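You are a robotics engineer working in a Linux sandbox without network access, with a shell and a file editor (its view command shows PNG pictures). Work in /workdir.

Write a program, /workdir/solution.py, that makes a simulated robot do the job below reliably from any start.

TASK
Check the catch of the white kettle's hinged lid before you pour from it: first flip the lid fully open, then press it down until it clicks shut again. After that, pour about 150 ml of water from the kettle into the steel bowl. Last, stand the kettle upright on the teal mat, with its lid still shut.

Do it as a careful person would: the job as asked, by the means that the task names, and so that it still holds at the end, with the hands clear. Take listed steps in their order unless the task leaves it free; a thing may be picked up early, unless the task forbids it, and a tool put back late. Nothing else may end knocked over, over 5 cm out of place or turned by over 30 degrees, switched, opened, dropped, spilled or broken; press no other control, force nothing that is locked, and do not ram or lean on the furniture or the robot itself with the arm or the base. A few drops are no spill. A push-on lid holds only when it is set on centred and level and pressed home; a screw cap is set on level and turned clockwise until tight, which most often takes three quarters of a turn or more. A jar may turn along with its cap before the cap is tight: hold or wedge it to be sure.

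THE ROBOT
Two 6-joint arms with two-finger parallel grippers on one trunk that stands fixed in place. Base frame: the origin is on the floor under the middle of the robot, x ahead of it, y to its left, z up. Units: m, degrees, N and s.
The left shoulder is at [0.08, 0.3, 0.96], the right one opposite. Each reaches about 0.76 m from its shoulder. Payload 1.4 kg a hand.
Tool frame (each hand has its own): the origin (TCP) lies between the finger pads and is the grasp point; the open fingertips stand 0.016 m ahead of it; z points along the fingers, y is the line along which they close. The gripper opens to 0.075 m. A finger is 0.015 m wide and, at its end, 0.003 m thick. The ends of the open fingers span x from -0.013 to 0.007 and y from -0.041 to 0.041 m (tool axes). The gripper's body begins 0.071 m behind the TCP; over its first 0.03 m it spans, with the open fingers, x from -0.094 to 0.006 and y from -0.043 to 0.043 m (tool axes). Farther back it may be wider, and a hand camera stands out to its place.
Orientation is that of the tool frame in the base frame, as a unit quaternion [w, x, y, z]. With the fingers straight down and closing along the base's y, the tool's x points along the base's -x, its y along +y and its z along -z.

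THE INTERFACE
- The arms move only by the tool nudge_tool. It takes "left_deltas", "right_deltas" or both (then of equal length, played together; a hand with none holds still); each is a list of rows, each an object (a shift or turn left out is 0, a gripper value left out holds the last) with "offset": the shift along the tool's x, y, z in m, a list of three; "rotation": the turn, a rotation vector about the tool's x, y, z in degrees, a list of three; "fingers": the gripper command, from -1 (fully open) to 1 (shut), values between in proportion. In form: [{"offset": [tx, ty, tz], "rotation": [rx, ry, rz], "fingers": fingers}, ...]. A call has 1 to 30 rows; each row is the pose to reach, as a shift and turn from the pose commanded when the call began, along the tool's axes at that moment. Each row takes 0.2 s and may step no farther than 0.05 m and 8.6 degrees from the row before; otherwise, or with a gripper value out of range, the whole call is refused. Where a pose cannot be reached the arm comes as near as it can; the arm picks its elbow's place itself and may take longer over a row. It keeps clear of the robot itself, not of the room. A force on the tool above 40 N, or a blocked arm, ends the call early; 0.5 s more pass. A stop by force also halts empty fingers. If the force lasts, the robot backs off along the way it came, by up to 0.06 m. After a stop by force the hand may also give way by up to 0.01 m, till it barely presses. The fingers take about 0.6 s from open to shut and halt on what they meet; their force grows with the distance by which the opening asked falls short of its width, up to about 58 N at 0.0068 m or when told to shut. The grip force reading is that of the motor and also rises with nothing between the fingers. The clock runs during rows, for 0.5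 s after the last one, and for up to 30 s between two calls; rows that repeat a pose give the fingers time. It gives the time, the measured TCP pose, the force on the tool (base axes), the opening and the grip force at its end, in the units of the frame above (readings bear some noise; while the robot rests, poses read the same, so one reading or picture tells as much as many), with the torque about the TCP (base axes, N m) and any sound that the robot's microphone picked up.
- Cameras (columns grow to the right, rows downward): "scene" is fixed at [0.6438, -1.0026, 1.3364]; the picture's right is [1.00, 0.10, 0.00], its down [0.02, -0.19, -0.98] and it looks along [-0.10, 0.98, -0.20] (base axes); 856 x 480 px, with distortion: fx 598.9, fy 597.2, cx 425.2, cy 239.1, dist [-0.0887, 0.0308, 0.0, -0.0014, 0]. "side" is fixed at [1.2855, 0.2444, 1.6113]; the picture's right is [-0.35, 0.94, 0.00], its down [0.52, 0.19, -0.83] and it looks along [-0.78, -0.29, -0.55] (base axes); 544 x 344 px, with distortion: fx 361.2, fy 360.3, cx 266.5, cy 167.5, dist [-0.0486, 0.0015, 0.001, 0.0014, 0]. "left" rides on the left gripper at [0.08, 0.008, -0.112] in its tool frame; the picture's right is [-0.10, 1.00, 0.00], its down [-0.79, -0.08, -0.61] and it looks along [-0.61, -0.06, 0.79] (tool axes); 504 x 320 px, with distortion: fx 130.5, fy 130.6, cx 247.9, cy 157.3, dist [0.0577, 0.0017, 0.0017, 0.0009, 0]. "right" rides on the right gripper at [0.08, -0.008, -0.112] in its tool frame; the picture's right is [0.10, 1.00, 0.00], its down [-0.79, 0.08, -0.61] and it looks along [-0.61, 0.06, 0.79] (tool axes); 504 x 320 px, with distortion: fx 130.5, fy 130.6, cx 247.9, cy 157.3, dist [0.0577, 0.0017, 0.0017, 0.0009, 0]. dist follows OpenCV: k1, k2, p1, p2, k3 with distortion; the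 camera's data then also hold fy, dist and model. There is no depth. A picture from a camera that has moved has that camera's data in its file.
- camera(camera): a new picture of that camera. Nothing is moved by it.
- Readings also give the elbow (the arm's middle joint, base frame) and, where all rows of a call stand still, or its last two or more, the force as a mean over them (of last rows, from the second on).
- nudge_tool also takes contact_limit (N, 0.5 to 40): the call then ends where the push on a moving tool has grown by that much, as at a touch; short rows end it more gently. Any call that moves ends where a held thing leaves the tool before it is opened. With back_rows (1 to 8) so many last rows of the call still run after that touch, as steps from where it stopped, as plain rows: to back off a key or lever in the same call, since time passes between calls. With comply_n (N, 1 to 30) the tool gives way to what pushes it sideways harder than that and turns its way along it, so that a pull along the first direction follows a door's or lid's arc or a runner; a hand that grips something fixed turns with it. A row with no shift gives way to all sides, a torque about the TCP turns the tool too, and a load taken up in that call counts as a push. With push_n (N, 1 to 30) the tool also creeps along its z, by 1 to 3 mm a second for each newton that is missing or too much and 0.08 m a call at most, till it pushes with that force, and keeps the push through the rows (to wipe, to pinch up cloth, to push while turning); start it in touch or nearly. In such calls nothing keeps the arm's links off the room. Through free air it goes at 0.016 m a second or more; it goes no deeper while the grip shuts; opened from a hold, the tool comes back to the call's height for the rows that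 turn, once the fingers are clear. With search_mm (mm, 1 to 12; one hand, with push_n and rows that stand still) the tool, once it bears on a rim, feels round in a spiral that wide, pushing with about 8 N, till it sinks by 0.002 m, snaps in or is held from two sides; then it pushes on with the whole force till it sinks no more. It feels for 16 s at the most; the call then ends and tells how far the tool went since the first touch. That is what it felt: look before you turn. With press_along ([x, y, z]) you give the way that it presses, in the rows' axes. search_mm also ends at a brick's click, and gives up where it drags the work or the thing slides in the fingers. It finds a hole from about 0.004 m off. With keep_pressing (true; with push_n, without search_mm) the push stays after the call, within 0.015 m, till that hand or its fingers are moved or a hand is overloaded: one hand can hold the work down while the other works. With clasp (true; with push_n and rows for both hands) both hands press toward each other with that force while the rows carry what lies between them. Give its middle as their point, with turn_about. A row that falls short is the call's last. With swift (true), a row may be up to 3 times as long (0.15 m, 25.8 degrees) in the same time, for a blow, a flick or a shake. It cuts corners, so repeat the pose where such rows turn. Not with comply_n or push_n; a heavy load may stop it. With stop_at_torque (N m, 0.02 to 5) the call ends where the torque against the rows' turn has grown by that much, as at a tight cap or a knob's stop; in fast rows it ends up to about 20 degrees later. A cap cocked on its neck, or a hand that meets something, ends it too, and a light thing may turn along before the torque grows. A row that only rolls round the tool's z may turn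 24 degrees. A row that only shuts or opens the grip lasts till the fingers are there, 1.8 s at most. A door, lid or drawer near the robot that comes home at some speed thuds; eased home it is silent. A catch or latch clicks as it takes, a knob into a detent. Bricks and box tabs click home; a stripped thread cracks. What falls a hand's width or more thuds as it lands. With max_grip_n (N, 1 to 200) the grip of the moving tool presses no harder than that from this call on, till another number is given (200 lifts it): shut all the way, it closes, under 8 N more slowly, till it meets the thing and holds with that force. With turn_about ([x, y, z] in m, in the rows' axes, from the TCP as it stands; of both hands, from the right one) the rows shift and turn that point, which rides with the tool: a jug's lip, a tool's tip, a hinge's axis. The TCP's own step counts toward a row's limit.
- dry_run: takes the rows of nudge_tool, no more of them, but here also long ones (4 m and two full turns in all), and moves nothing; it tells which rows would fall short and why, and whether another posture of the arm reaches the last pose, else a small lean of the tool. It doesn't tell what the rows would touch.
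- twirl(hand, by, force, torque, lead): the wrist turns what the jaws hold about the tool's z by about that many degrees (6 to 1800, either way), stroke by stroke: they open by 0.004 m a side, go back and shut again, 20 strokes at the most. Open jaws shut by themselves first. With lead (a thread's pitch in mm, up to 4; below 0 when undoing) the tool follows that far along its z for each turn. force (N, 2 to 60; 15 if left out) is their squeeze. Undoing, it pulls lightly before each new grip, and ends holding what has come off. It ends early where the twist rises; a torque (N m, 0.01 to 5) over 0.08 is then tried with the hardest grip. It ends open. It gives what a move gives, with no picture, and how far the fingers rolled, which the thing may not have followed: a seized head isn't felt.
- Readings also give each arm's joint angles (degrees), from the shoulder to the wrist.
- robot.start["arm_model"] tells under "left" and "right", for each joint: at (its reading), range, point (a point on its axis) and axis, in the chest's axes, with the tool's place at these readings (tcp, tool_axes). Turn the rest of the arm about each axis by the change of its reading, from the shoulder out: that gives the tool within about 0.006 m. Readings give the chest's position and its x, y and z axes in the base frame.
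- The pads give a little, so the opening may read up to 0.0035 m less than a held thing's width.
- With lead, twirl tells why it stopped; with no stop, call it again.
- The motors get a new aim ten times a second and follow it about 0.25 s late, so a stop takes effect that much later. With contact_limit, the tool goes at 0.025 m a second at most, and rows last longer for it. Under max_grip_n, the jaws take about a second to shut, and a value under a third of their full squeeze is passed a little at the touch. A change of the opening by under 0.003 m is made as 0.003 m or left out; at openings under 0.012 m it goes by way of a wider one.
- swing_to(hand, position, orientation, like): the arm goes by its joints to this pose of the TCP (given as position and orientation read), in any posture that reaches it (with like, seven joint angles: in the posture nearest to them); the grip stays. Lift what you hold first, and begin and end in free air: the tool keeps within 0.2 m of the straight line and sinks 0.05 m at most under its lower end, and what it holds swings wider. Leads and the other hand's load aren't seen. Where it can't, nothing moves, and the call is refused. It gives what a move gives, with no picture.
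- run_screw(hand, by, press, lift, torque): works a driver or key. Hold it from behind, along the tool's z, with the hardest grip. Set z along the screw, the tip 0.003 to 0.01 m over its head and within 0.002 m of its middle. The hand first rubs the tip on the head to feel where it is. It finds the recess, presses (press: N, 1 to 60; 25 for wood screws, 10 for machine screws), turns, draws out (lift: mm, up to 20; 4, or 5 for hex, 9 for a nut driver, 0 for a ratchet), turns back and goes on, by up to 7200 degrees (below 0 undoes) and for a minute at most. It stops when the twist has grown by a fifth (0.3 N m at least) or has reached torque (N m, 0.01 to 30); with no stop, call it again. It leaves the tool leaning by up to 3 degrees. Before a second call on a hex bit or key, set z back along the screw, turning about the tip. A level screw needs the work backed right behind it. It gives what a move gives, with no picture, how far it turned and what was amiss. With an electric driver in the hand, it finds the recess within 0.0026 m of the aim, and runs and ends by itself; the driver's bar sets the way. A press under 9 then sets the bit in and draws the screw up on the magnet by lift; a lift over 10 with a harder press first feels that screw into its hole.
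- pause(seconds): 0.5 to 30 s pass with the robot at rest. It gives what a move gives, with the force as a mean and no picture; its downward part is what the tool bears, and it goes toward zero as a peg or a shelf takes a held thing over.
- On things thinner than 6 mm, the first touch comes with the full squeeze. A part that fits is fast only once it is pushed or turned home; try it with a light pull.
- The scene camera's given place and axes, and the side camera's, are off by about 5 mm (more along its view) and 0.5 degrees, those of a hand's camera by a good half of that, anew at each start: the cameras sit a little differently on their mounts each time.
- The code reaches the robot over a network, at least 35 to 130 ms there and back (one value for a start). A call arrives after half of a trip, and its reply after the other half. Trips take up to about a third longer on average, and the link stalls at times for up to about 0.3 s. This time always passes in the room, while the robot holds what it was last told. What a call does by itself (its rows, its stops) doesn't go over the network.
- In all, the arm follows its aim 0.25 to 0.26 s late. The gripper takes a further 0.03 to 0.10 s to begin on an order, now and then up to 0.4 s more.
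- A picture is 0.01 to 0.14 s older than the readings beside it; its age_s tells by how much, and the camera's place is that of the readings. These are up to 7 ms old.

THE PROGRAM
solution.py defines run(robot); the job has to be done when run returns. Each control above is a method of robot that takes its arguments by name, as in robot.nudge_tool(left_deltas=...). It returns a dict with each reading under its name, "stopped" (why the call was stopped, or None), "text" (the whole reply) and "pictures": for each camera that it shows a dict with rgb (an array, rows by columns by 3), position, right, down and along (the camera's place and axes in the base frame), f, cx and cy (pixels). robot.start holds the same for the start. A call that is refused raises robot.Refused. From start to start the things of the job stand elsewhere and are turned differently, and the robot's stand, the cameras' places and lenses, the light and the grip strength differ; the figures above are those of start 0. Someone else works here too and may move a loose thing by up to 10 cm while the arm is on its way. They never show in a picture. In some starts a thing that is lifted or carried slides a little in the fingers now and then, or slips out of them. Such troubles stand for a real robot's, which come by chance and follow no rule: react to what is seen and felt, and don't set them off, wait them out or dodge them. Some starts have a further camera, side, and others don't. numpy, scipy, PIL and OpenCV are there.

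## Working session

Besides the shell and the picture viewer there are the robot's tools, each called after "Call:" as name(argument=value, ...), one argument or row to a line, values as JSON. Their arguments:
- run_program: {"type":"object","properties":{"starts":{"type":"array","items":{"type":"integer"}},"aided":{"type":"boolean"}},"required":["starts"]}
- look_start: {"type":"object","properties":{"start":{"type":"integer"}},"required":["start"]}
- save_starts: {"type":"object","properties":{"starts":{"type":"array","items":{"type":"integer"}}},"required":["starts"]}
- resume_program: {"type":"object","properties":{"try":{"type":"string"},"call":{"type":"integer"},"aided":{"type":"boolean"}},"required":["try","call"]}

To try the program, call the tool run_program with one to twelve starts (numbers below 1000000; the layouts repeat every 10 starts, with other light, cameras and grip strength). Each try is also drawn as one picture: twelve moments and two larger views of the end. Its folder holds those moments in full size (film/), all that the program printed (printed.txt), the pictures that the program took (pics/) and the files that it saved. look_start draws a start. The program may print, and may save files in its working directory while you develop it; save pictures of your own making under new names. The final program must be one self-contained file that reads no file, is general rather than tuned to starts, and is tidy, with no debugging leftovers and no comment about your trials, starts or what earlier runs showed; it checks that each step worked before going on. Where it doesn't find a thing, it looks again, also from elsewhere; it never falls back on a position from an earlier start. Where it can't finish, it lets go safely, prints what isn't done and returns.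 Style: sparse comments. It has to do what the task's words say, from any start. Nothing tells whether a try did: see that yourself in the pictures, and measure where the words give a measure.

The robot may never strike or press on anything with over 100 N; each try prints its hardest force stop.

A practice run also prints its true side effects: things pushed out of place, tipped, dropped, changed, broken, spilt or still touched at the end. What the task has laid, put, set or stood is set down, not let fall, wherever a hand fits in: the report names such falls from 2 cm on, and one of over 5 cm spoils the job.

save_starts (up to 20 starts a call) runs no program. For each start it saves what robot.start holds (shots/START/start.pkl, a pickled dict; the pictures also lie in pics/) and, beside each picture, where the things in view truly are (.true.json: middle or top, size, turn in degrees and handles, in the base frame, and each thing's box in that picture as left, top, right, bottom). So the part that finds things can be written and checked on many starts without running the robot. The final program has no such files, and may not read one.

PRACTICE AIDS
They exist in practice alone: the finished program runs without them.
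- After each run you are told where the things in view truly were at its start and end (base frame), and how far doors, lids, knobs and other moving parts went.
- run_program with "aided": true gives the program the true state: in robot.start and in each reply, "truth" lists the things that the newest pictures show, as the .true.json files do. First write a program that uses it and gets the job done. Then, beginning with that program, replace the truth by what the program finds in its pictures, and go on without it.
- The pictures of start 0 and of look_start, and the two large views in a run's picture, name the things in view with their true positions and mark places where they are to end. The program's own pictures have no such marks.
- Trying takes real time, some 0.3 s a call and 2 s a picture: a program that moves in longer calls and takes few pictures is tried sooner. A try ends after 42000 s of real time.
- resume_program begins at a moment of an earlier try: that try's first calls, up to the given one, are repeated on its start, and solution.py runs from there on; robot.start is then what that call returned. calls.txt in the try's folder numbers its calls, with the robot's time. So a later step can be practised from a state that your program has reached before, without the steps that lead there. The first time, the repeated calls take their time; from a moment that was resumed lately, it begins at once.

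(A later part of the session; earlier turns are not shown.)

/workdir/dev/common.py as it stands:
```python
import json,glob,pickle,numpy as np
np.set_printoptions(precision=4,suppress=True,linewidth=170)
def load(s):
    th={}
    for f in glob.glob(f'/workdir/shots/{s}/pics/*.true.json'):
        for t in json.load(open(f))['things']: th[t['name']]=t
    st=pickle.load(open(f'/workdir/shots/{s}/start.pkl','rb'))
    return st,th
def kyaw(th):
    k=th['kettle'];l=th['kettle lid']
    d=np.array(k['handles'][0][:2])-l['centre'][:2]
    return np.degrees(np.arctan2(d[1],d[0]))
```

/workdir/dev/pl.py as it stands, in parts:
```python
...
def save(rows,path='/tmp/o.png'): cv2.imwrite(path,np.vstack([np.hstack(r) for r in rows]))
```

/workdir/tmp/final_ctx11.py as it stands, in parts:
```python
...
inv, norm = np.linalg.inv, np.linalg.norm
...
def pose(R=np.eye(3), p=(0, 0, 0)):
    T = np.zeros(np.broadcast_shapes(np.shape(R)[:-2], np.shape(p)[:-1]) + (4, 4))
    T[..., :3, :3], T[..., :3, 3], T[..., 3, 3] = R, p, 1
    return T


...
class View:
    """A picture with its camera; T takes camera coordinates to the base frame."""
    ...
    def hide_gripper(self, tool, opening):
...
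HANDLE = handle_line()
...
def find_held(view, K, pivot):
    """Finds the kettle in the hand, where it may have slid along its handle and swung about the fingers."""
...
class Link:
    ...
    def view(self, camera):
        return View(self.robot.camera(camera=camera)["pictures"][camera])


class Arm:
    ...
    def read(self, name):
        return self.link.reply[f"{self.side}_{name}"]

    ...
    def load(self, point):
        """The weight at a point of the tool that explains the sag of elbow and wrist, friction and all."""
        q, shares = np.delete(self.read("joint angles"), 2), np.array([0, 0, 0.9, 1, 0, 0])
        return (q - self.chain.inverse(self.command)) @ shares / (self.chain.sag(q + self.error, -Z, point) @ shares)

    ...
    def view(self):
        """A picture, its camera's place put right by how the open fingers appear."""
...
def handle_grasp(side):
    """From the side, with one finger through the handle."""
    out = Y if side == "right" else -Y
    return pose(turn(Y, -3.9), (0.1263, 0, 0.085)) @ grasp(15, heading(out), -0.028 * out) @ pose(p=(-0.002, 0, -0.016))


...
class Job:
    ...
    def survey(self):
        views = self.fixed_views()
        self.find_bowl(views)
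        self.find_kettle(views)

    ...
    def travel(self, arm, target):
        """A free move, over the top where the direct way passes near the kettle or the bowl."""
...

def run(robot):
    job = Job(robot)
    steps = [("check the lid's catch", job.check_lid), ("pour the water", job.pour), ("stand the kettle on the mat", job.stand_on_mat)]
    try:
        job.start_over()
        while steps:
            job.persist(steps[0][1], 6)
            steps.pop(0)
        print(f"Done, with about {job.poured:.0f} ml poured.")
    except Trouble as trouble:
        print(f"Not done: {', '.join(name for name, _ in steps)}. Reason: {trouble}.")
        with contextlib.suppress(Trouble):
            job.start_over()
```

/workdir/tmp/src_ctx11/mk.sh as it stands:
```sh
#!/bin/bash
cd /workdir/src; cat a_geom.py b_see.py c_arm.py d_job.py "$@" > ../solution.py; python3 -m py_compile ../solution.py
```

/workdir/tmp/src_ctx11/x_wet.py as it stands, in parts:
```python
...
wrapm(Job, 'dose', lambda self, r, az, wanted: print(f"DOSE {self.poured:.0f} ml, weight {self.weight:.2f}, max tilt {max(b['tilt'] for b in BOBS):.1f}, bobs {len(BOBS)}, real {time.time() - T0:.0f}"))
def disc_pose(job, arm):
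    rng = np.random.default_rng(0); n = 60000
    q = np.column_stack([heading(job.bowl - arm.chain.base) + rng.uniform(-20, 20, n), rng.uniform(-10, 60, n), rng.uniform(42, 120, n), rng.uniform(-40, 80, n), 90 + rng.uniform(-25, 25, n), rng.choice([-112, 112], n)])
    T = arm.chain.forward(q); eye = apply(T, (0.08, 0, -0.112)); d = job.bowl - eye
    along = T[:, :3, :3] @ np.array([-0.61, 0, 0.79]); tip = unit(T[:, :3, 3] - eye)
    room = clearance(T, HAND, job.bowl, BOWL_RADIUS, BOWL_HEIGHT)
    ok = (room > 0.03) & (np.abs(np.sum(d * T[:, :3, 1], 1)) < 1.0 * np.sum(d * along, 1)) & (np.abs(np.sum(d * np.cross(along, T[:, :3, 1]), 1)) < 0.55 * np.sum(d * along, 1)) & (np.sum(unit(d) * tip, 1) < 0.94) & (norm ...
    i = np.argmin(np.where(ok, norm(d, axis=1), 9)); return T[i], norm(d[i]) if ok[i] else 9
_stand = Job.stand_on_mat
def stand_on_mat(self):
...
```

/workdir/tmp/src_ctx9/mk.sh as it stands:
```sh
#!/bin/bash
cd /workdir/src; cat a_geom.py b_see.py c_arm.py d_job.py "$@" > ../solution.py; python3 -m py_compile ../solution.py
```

View /tmp/ends.png

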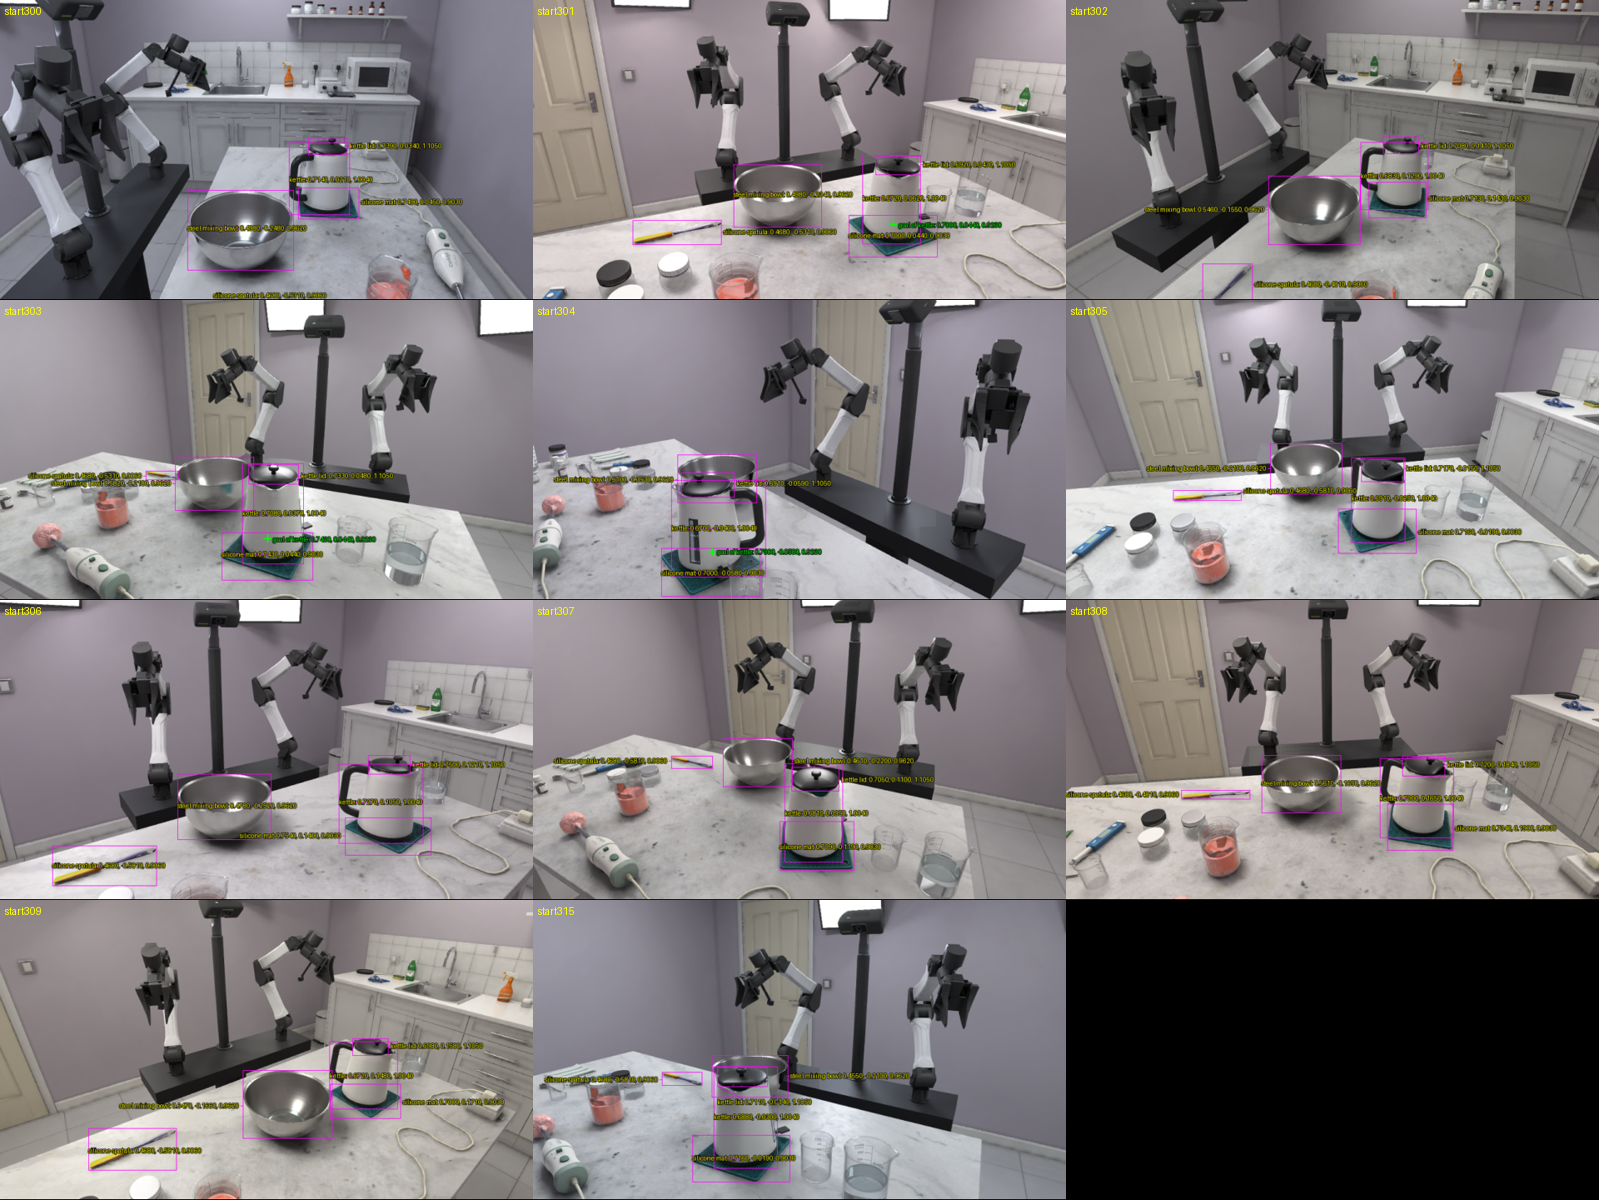

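View /tmp/g315.png

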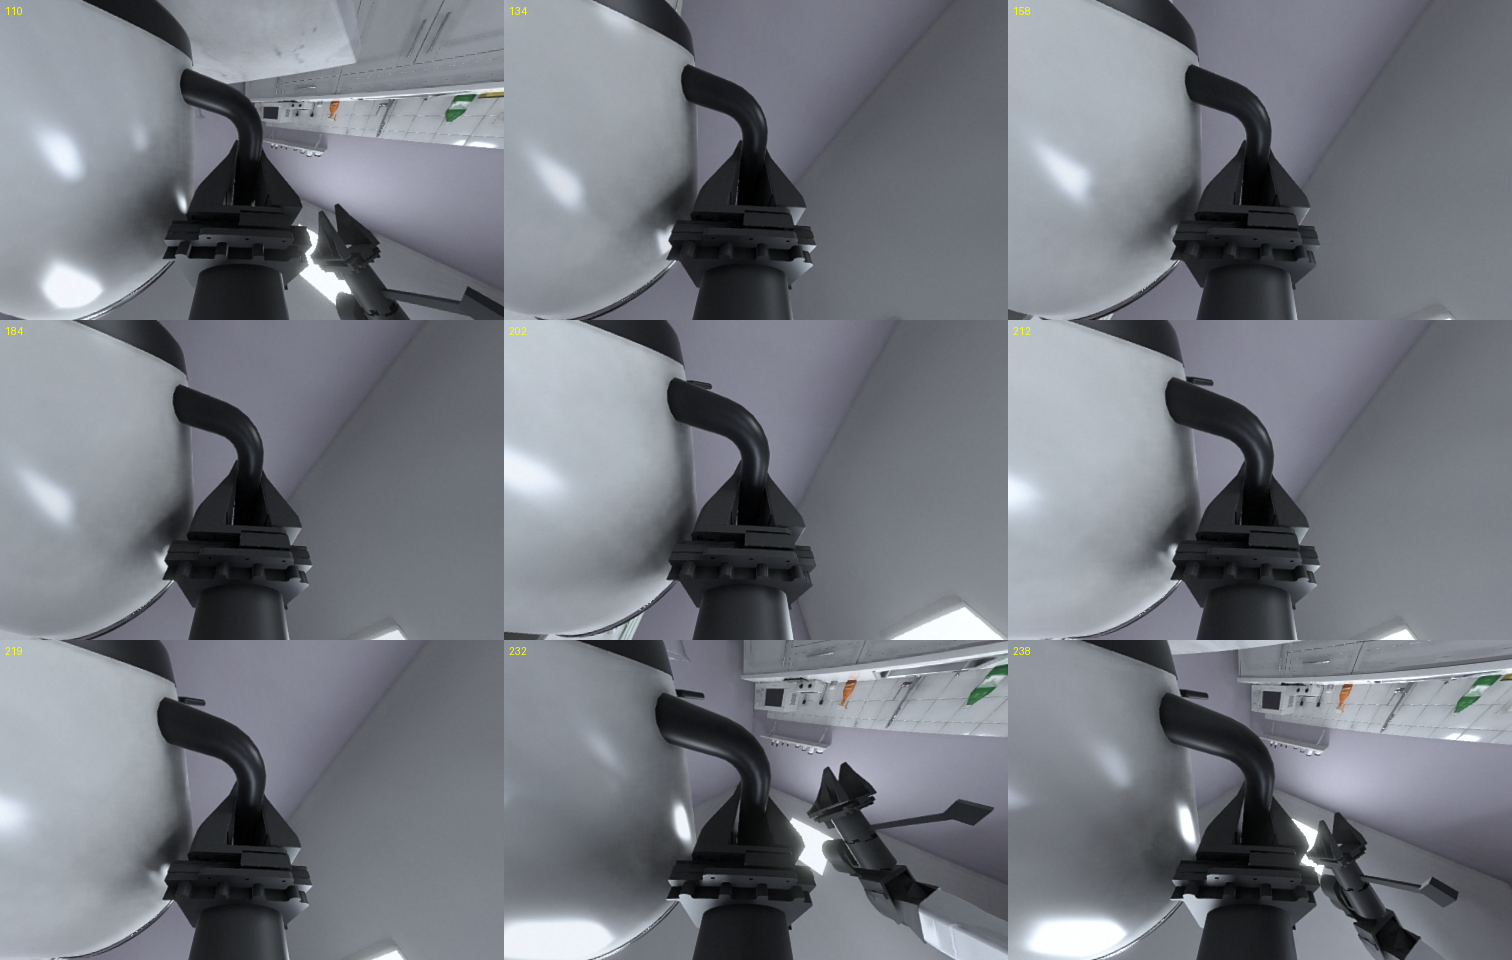

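```bash
cd /workdir; cat dev/nv.py | head -30; cat > dev/t_slip4.py <<'E'
import sys; sys.path.insert(0,'/workdir/dev')
from nv import *
import glob
from multiprocessing import Pool
exec(open('/workdir/tmp/final_ctx11.py').read())
def one(d):
    out=[]; held={}
    for f in sorted(glob.glob(d+'/pics/*t.png')):
        side='left' if 'left' in f else 'right'; sg=1 if side=='left' else -1
        j=json.load(open(f[:-4]+'.json')); j['rgb']=cv2.imread(f)[...,::-1]; v=View(j)
        C=pose(Rotation.from_matrix(np.array([[-0.1*sg,1,0],[-0.79,-0.08*sg,-0.61],[-0.61,-0.06*sg,0.79]]).T).as_matrix(),(0.08,0.008*sg,-0.112))
        tool=v.T@inv(C); h0=handle_grasp(side); K=tool@inv(h0)
        if abs(tool[2,2])>0.6 or K[2,3]<0.925: continue
        v.hide_gripper(tool,0.022)
        T,s=find_held(v,tool@inv(held.get(side,h0)),h0[:3,3]); h=inv(T)@tool
        if s<0.45 or norm(HANDLE-h[:3,3],axis=1).min()>0.025: continue
        held[side]=h; sl=h0@inv(h)
        out.append(f"{f.split('/')[-1][:5]}:{np.degrees(np.arccos(sl[2,2])):.0f}/{(h[2,3]-h0[2,3])*1000:.0f}")
    return d[-3:]+' '+' '.join(out)
with Pool(6) as p:
    for r in p.map(one,[d for d in sorted(glob.glob('/workdir/runs/049_start*')) if glob.glob(d+'/pics/*.png')]): print(r)
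E
timeout 550 python3 dev/t_slip4.py
```

```text
import sys; sys.path.insert(0,'/workdir/dev')
for f in ('a_geom.py','b_see.py'): exec(open('/workdir/src/'+f).read())
from common import *
from mont import mont
ALL=[0,1,2,3,4,5,6,7,8,9,10,11,13,14,15,16,17,18,19]
def pview(path):
    p=json.load(open(path[:-4]+'.json')); p['rgb']=cv2.imread(path)[...,::-1]; return View(p)
def trueK(th): return standing(th['kettle lid']['centre'][:2]+[0.9],kyaw(th))
def draw(v,T,outline,S=1.3,label=''):
    im=cv2.resize(v.rgb[...,::-1].astype('uint8'),None,fx=S,fy=S,interpolation=cv2.INTER_CUBIC)
    cs,_=cv2.findContours(cv2.resize(v.mask,None,fx=S,fy=S),cv2.RETR_LIST,cv2.CHAIN_APPROX_NONE); cv2.drawContours(im,cs,-1,(255,0,0))
    P,n,o,sl,w=match(v,T,outline,3)
    for u,oo,s,ww in zip(v.project(P),o,sl,w): cv2.circle(im,tuple(np.round((u+.5)*S-.5).astype(int)),1 if S<1.2 else 2,(0,255,0) if ww>0.3 and abs(oo)<1.2*s else (0,0,255),-1)
    cv2.putText(im,label,(3,14),0,0.45,(0,255,255),1)
    return im
300 147_r:1/-2 148_r:1/-2 154_r:1/-2 169_r:1/-2 174_r:1/-3 179_r:1/-3 185_r:1/-3 192_r:2/-3 197_r:2/-3 203_r:1/-3 210_r:2/-3 215_r:2/-3 225_r:1/-3 230_r:1/-3 236_r:1/-3 258_r:2/-3 264_r:3/-1 267_r:3/-1 306_l:1/3 307_l:1/3 318_l:2/3 323_l:2/2
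301 156_r:0/-6 157_r:0/-6 163_r:1/-5 177_r:2/-6 182_r:2/-6 188_r:2/-6 193_r:3/-6 200_r:2/-6 205_r:2/-6 211_r:2/-6 218_r:2/-6 232_r:3/-6 237_r:3/-6 243_r:3/-6 250_r:3/-6 255_r:2/-7 261_r:3/-6 268_r:3/-6 273_r:3/-6 292_r:2/-5 300_r:2/-5 305_r:2/-5
302 092_r:1/-5 093_r:1/-5 099_r:2/-5 113_r:3/-4 118_r:3/-4 124_r:3/-4 130_r:3/-4 137_r:3/-4 143_r:3/-4 149_r:3/-5 156_r:3/-5 162_r:3/-5 172_r:3/-4 177_r:4/-3 183_r:4/-3 203_r:3/-5 208_r:0/-2 258_l:1/-1 259_l:1/-1 268_l:1/-1 274_l:1/-1
303 017_r:9/23 088_r:1/2 089_r:1/2 096_r:1/2 109_r:1/2 114_r:1/1 120_r:2/1 126_r:3/1 133_r:3/0 139_r:2/0 145_r:3/0 152_r:3/0 167_r:3/0 172_r:3/1 178_r:4/1 185_r:4/1 191_r:4/1 196_r:6/2 203_r:6/2 208_r:6/2 227_r:6/2 232_r:6/3 269_l:1/-4 270_l:1/-3 281_l:1/-3 286_l:1/1
304 165_r:2/-1 166_r:2/-1 173_r:1/-1 186_r:1/-1 191_r:1/-1 197_r:0/-1 202_r:1/-1 209_r:0/-1 214_r:0/-1 220_r:0/-1 227_r:0/-1 232_r:0/-1 242_r:0/-1 247_r:0/-1 253_r:1/-2 260_r:0/-2 265_r:0/-2 271_r:1/-2 278_r:1/-2 283_r:1/-2 298_r:2/-2 306_r:1/-2 311_r:1/-2
305 146_r:1/-1 147_r:1/-1 153_r:1/-2 165_r:4/1 170_r:5/0 176_r:5/0 181_r:5/0 188_r:5/0 193_r:5/0 199_r:5/0 206_r:5/0 220_r:5/0 226_r:5/0 231_r:5/1 249_r:7/3 260_r:6/3 264_r:6/3 288_l:2/17 308_l:1/-1 309_l:1/-1 320_l:1/-1 325_l:2/1
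306 046_r:8/23 125_r:6/1 126_r:5/1 132_r:5/2 149_r:4/2 154_r:5/2 160_r:5/2 165_r:5/2 172_r:4/2 178_r:5/2 183_r:5/2 190_r:4/2 204_r:4/2 210_r:4/2 215_r:4/2 237_r:4/2 242_r:2/3 281_l:1/4 282_l:2/4 292_l:3/5 297_l:4/5
307 044_r:7/20 047_r:1/6 052_r:0/2 055_r:1/0 120_r:2/0 129_r:1/0 130_r:1/0 136_r:1/0 150_r:2/-1 155_r:2/-1 161_r:2/-1 166_r:2/-1 173_r:3/-1 179_r:3/-1 184_r:3/-1 191_r:3/-1 205_r:2/-1 211_r:2/-1 216_r:4/0 234_r:4/1 242_r:5/5 245_r:6/5 288_l:11/25 289_l:11/25 300_l:11/25 305_l:11/25
308 117_r:0/2 118_r:0/2 124_r:1/2 138_r:2/1 143_r:1/1 149_r:2/1 154_r:2/1 161_r:2/1 167_r:2/1 172_r:2/1 179_r:2/1 185_r:2/1 199_r:2/1 204_r:2/1 211_r:1/1 228_r:1/1 233_r:1/1 290_l:0/1 291_l:0/1 301_l:1/1 306_l:0/0
309 040_r:9/21 043_r:1/4 048_r:1/4 126_r:1/-6 127_r:1/-7 133_r:1/-7 144_r:1/-7 149_r:1/-7 155_r:1/-7 160_r:2/-6 167_r:3/-5 173_r:6/-3 178_r:6/-3 185_r:6/-3 199_r:8/-2 205_r:9/-2 210_r:9/-2 227_r:9/-1 233_r:9/-2 271_l:1/-1 272_l:0/-1 280_l:1/-2 285_l:0/-2
315 109_r:0/0 110_r:1/0 116_r:0/0 129_r:2/1 134_r:3/1 140_r:3/1 145_r:3/1 152_r:3/1 158_r:3/1 163_r:3/1 170_r:3/1 184_r:4/0 190_r:4/1 195_r:6/2 202_r:8/3 212_r:10/5 219_r:12/5 232_r:14/7 235_r:15/8 238_r:16/9 288_r:1/-2 289_r:1/-2 301_r:3/-1 304_r:4/-1 351_l:2/-2 352_l:3/-2 363_l:1/1 368_l:1/1
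```

```bash
cd /workdir/src; python3 - <<'E'
s=open('x_wet.py').read()
dp=s[s.index('def disc_pose'):s.index('_stand = Job')]
open('x_look.py','w').write('\n\n'+dp+'''
def run(robot):
    job = Job(robot); job.fixed = ['scene', 'side']; job.survey(); arm = job.right
    T, d = disc_pose(job, arm); print('d', d)
    job.travel(arm, T); arm.view()
    open('log.txt', 'w').write(f"DISC 0 {np.round(job.bowl, 3)}\\n")
''')
E
./mk.sh x_look.py; sed -n 228,236p ../runs/049_start315/calls.txt
```

```text
228 170.2 s nudge_tool
229 172.1 s nudge_tool
230 176.7 s nudge_tool
231 176.7 s camera
232 176.8 s camera
233 178.3 s camera
234 178.3 s camera
235 183.3 s nudge_tool
236 183.3 s camera
```

Call:
resume_program(
  try="049_start315",
  call=234,
)

```text
start 315: the program ran to its end; ended at 187 s after 4 calls; force stops 0; side effects: none; picture: runs/050_start315/film.png
truly, at the start (base frame, m): kettle lid middle [0.439, 0.095, 1.099], turned to -0.0 degrees (shut 0.0, open 82.0); kettle middle [0.433, 0.123, 0.998], turned 103.0 degrees; steel mixing bowl middle [0.455, -0.21, 0.962], turned -177.0 degrees; silicone mat middle [0.716, -0.019, 0.903], turned 9.0 degrees; kettle switch middle [0.522, 0.168, 0.922], turned to -0.0 degrees (shut 0.0, open 14.0); silicone spatula middle [0.468, -0.581, 0.906], turned -90.0 degrees; medium glass beaker middle [0.701, 0.188, 0.947], turned -102.0 degrees; rinsing beaker middle [0.724, 0.315, 0.963], turned -82.0 degrees
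truly, at the end (base frame, m): kettle lid middle [0.449, 0.117, 1.099], turned to -0.0 degrees (shut 0.0, open 82.0); kettle middle [0.428, 0.135, 0.998], turned 142.0 degrees; steel mixing bowl middle [0.455, -0.21, 0.962], turned -177.0 degrees; silicone mat middle [0.716, -0.019, 0.903], turned 9.0 degrees; silicone spatula middle [0.468, -0.581, 0.906], turned -90.0 degrees; kettle switch middle [0.468, 0.226, 0.922], turned to 0.0 degrees (shut 0.0, open 14.0); cream jar lid middle [0.665, -0.6, 0.949], turned -80.0 degrees; cream jar middle [0.665, -0.6, 0.926], turned -80.0 degrees; large glass beaker middle [0.82, -0.484, 0.963], turned -90.0 degrees
truly, parts that move: kettle lid turns from 0 (shut) to 82 (open) degrees: -0 at the start, -0 to 82 on the way, -0 at the end; kettle switch turns from 0 (shut) to 14 (open) degrees: -0 at the start, -0 to -0 on the way, 0 at the end
d 0.272506119924136
```

```bash
cd /workdir; cp tmp/final_ctx11.py solution.py; md5sum solution.py; ls -d runs/05*
```

```text
ce77a74cbc2a82d34c724f09671a358d  solution.py
runs/050_start315
```

```bash
cd /workdir/dev; cat ../runs/050_start315/log.txt; python3 t_disc.py 050; python3 -c "
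from PIL import Image
im=Image.open('/tmp/o.png'); im.crop((0,0,504,320)).resize((1008,640)).save('/tmp/o2.png')"
```

```text
DISC 0 [ 0.455 -0.213  0.9  ]
050_start315 r 68.69 +-0.11 vol 146 | q 0.71 0.63 rms 0.31 up [-0.064 -0.179] | []
```

View /tmp/o2.png

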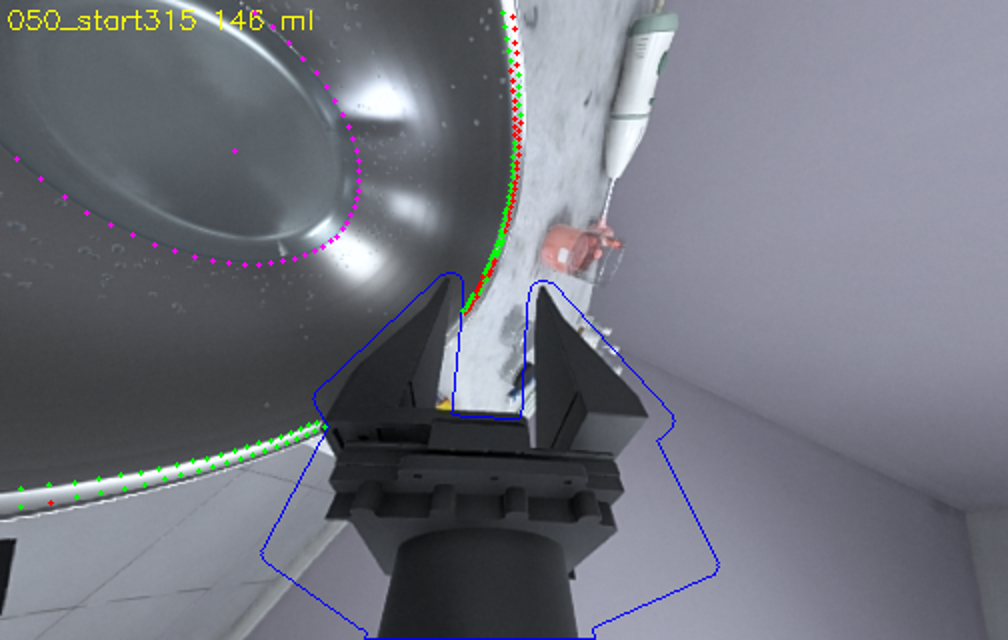

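```bash
cd /workdir; md5sum solution.py runs/049_start300/solution.py; python3 -m py_compile solution.py && tail -14 solution.py
```

```text
ce77a74cbc2a82d34c724f09671a358d  solution.py
ce77a74cbc2a82d34c724f09671a358d  runs/049_start300/solution.py

def run(robot):
    job = Job(robot)
    steps = [("check the lid's catch", job.check_lid), ("pour the water", job.pour), ("stand the kettle on the mat", job.stand_on_mat)]
    try:
        job.start_over()
        while steps:
            job.persist(steps[0][1], 6)
            steps.pop(0)
        print(f"Done, with about {job.poured:.0f} ml poured.")
    except Trouble as trouble:
        print(f"Not done: {', '.join(name for name, _ in steps)}. Reason: {trouble}.")
        with contextlib.suppress(Trouble):
            job.start_over()
```

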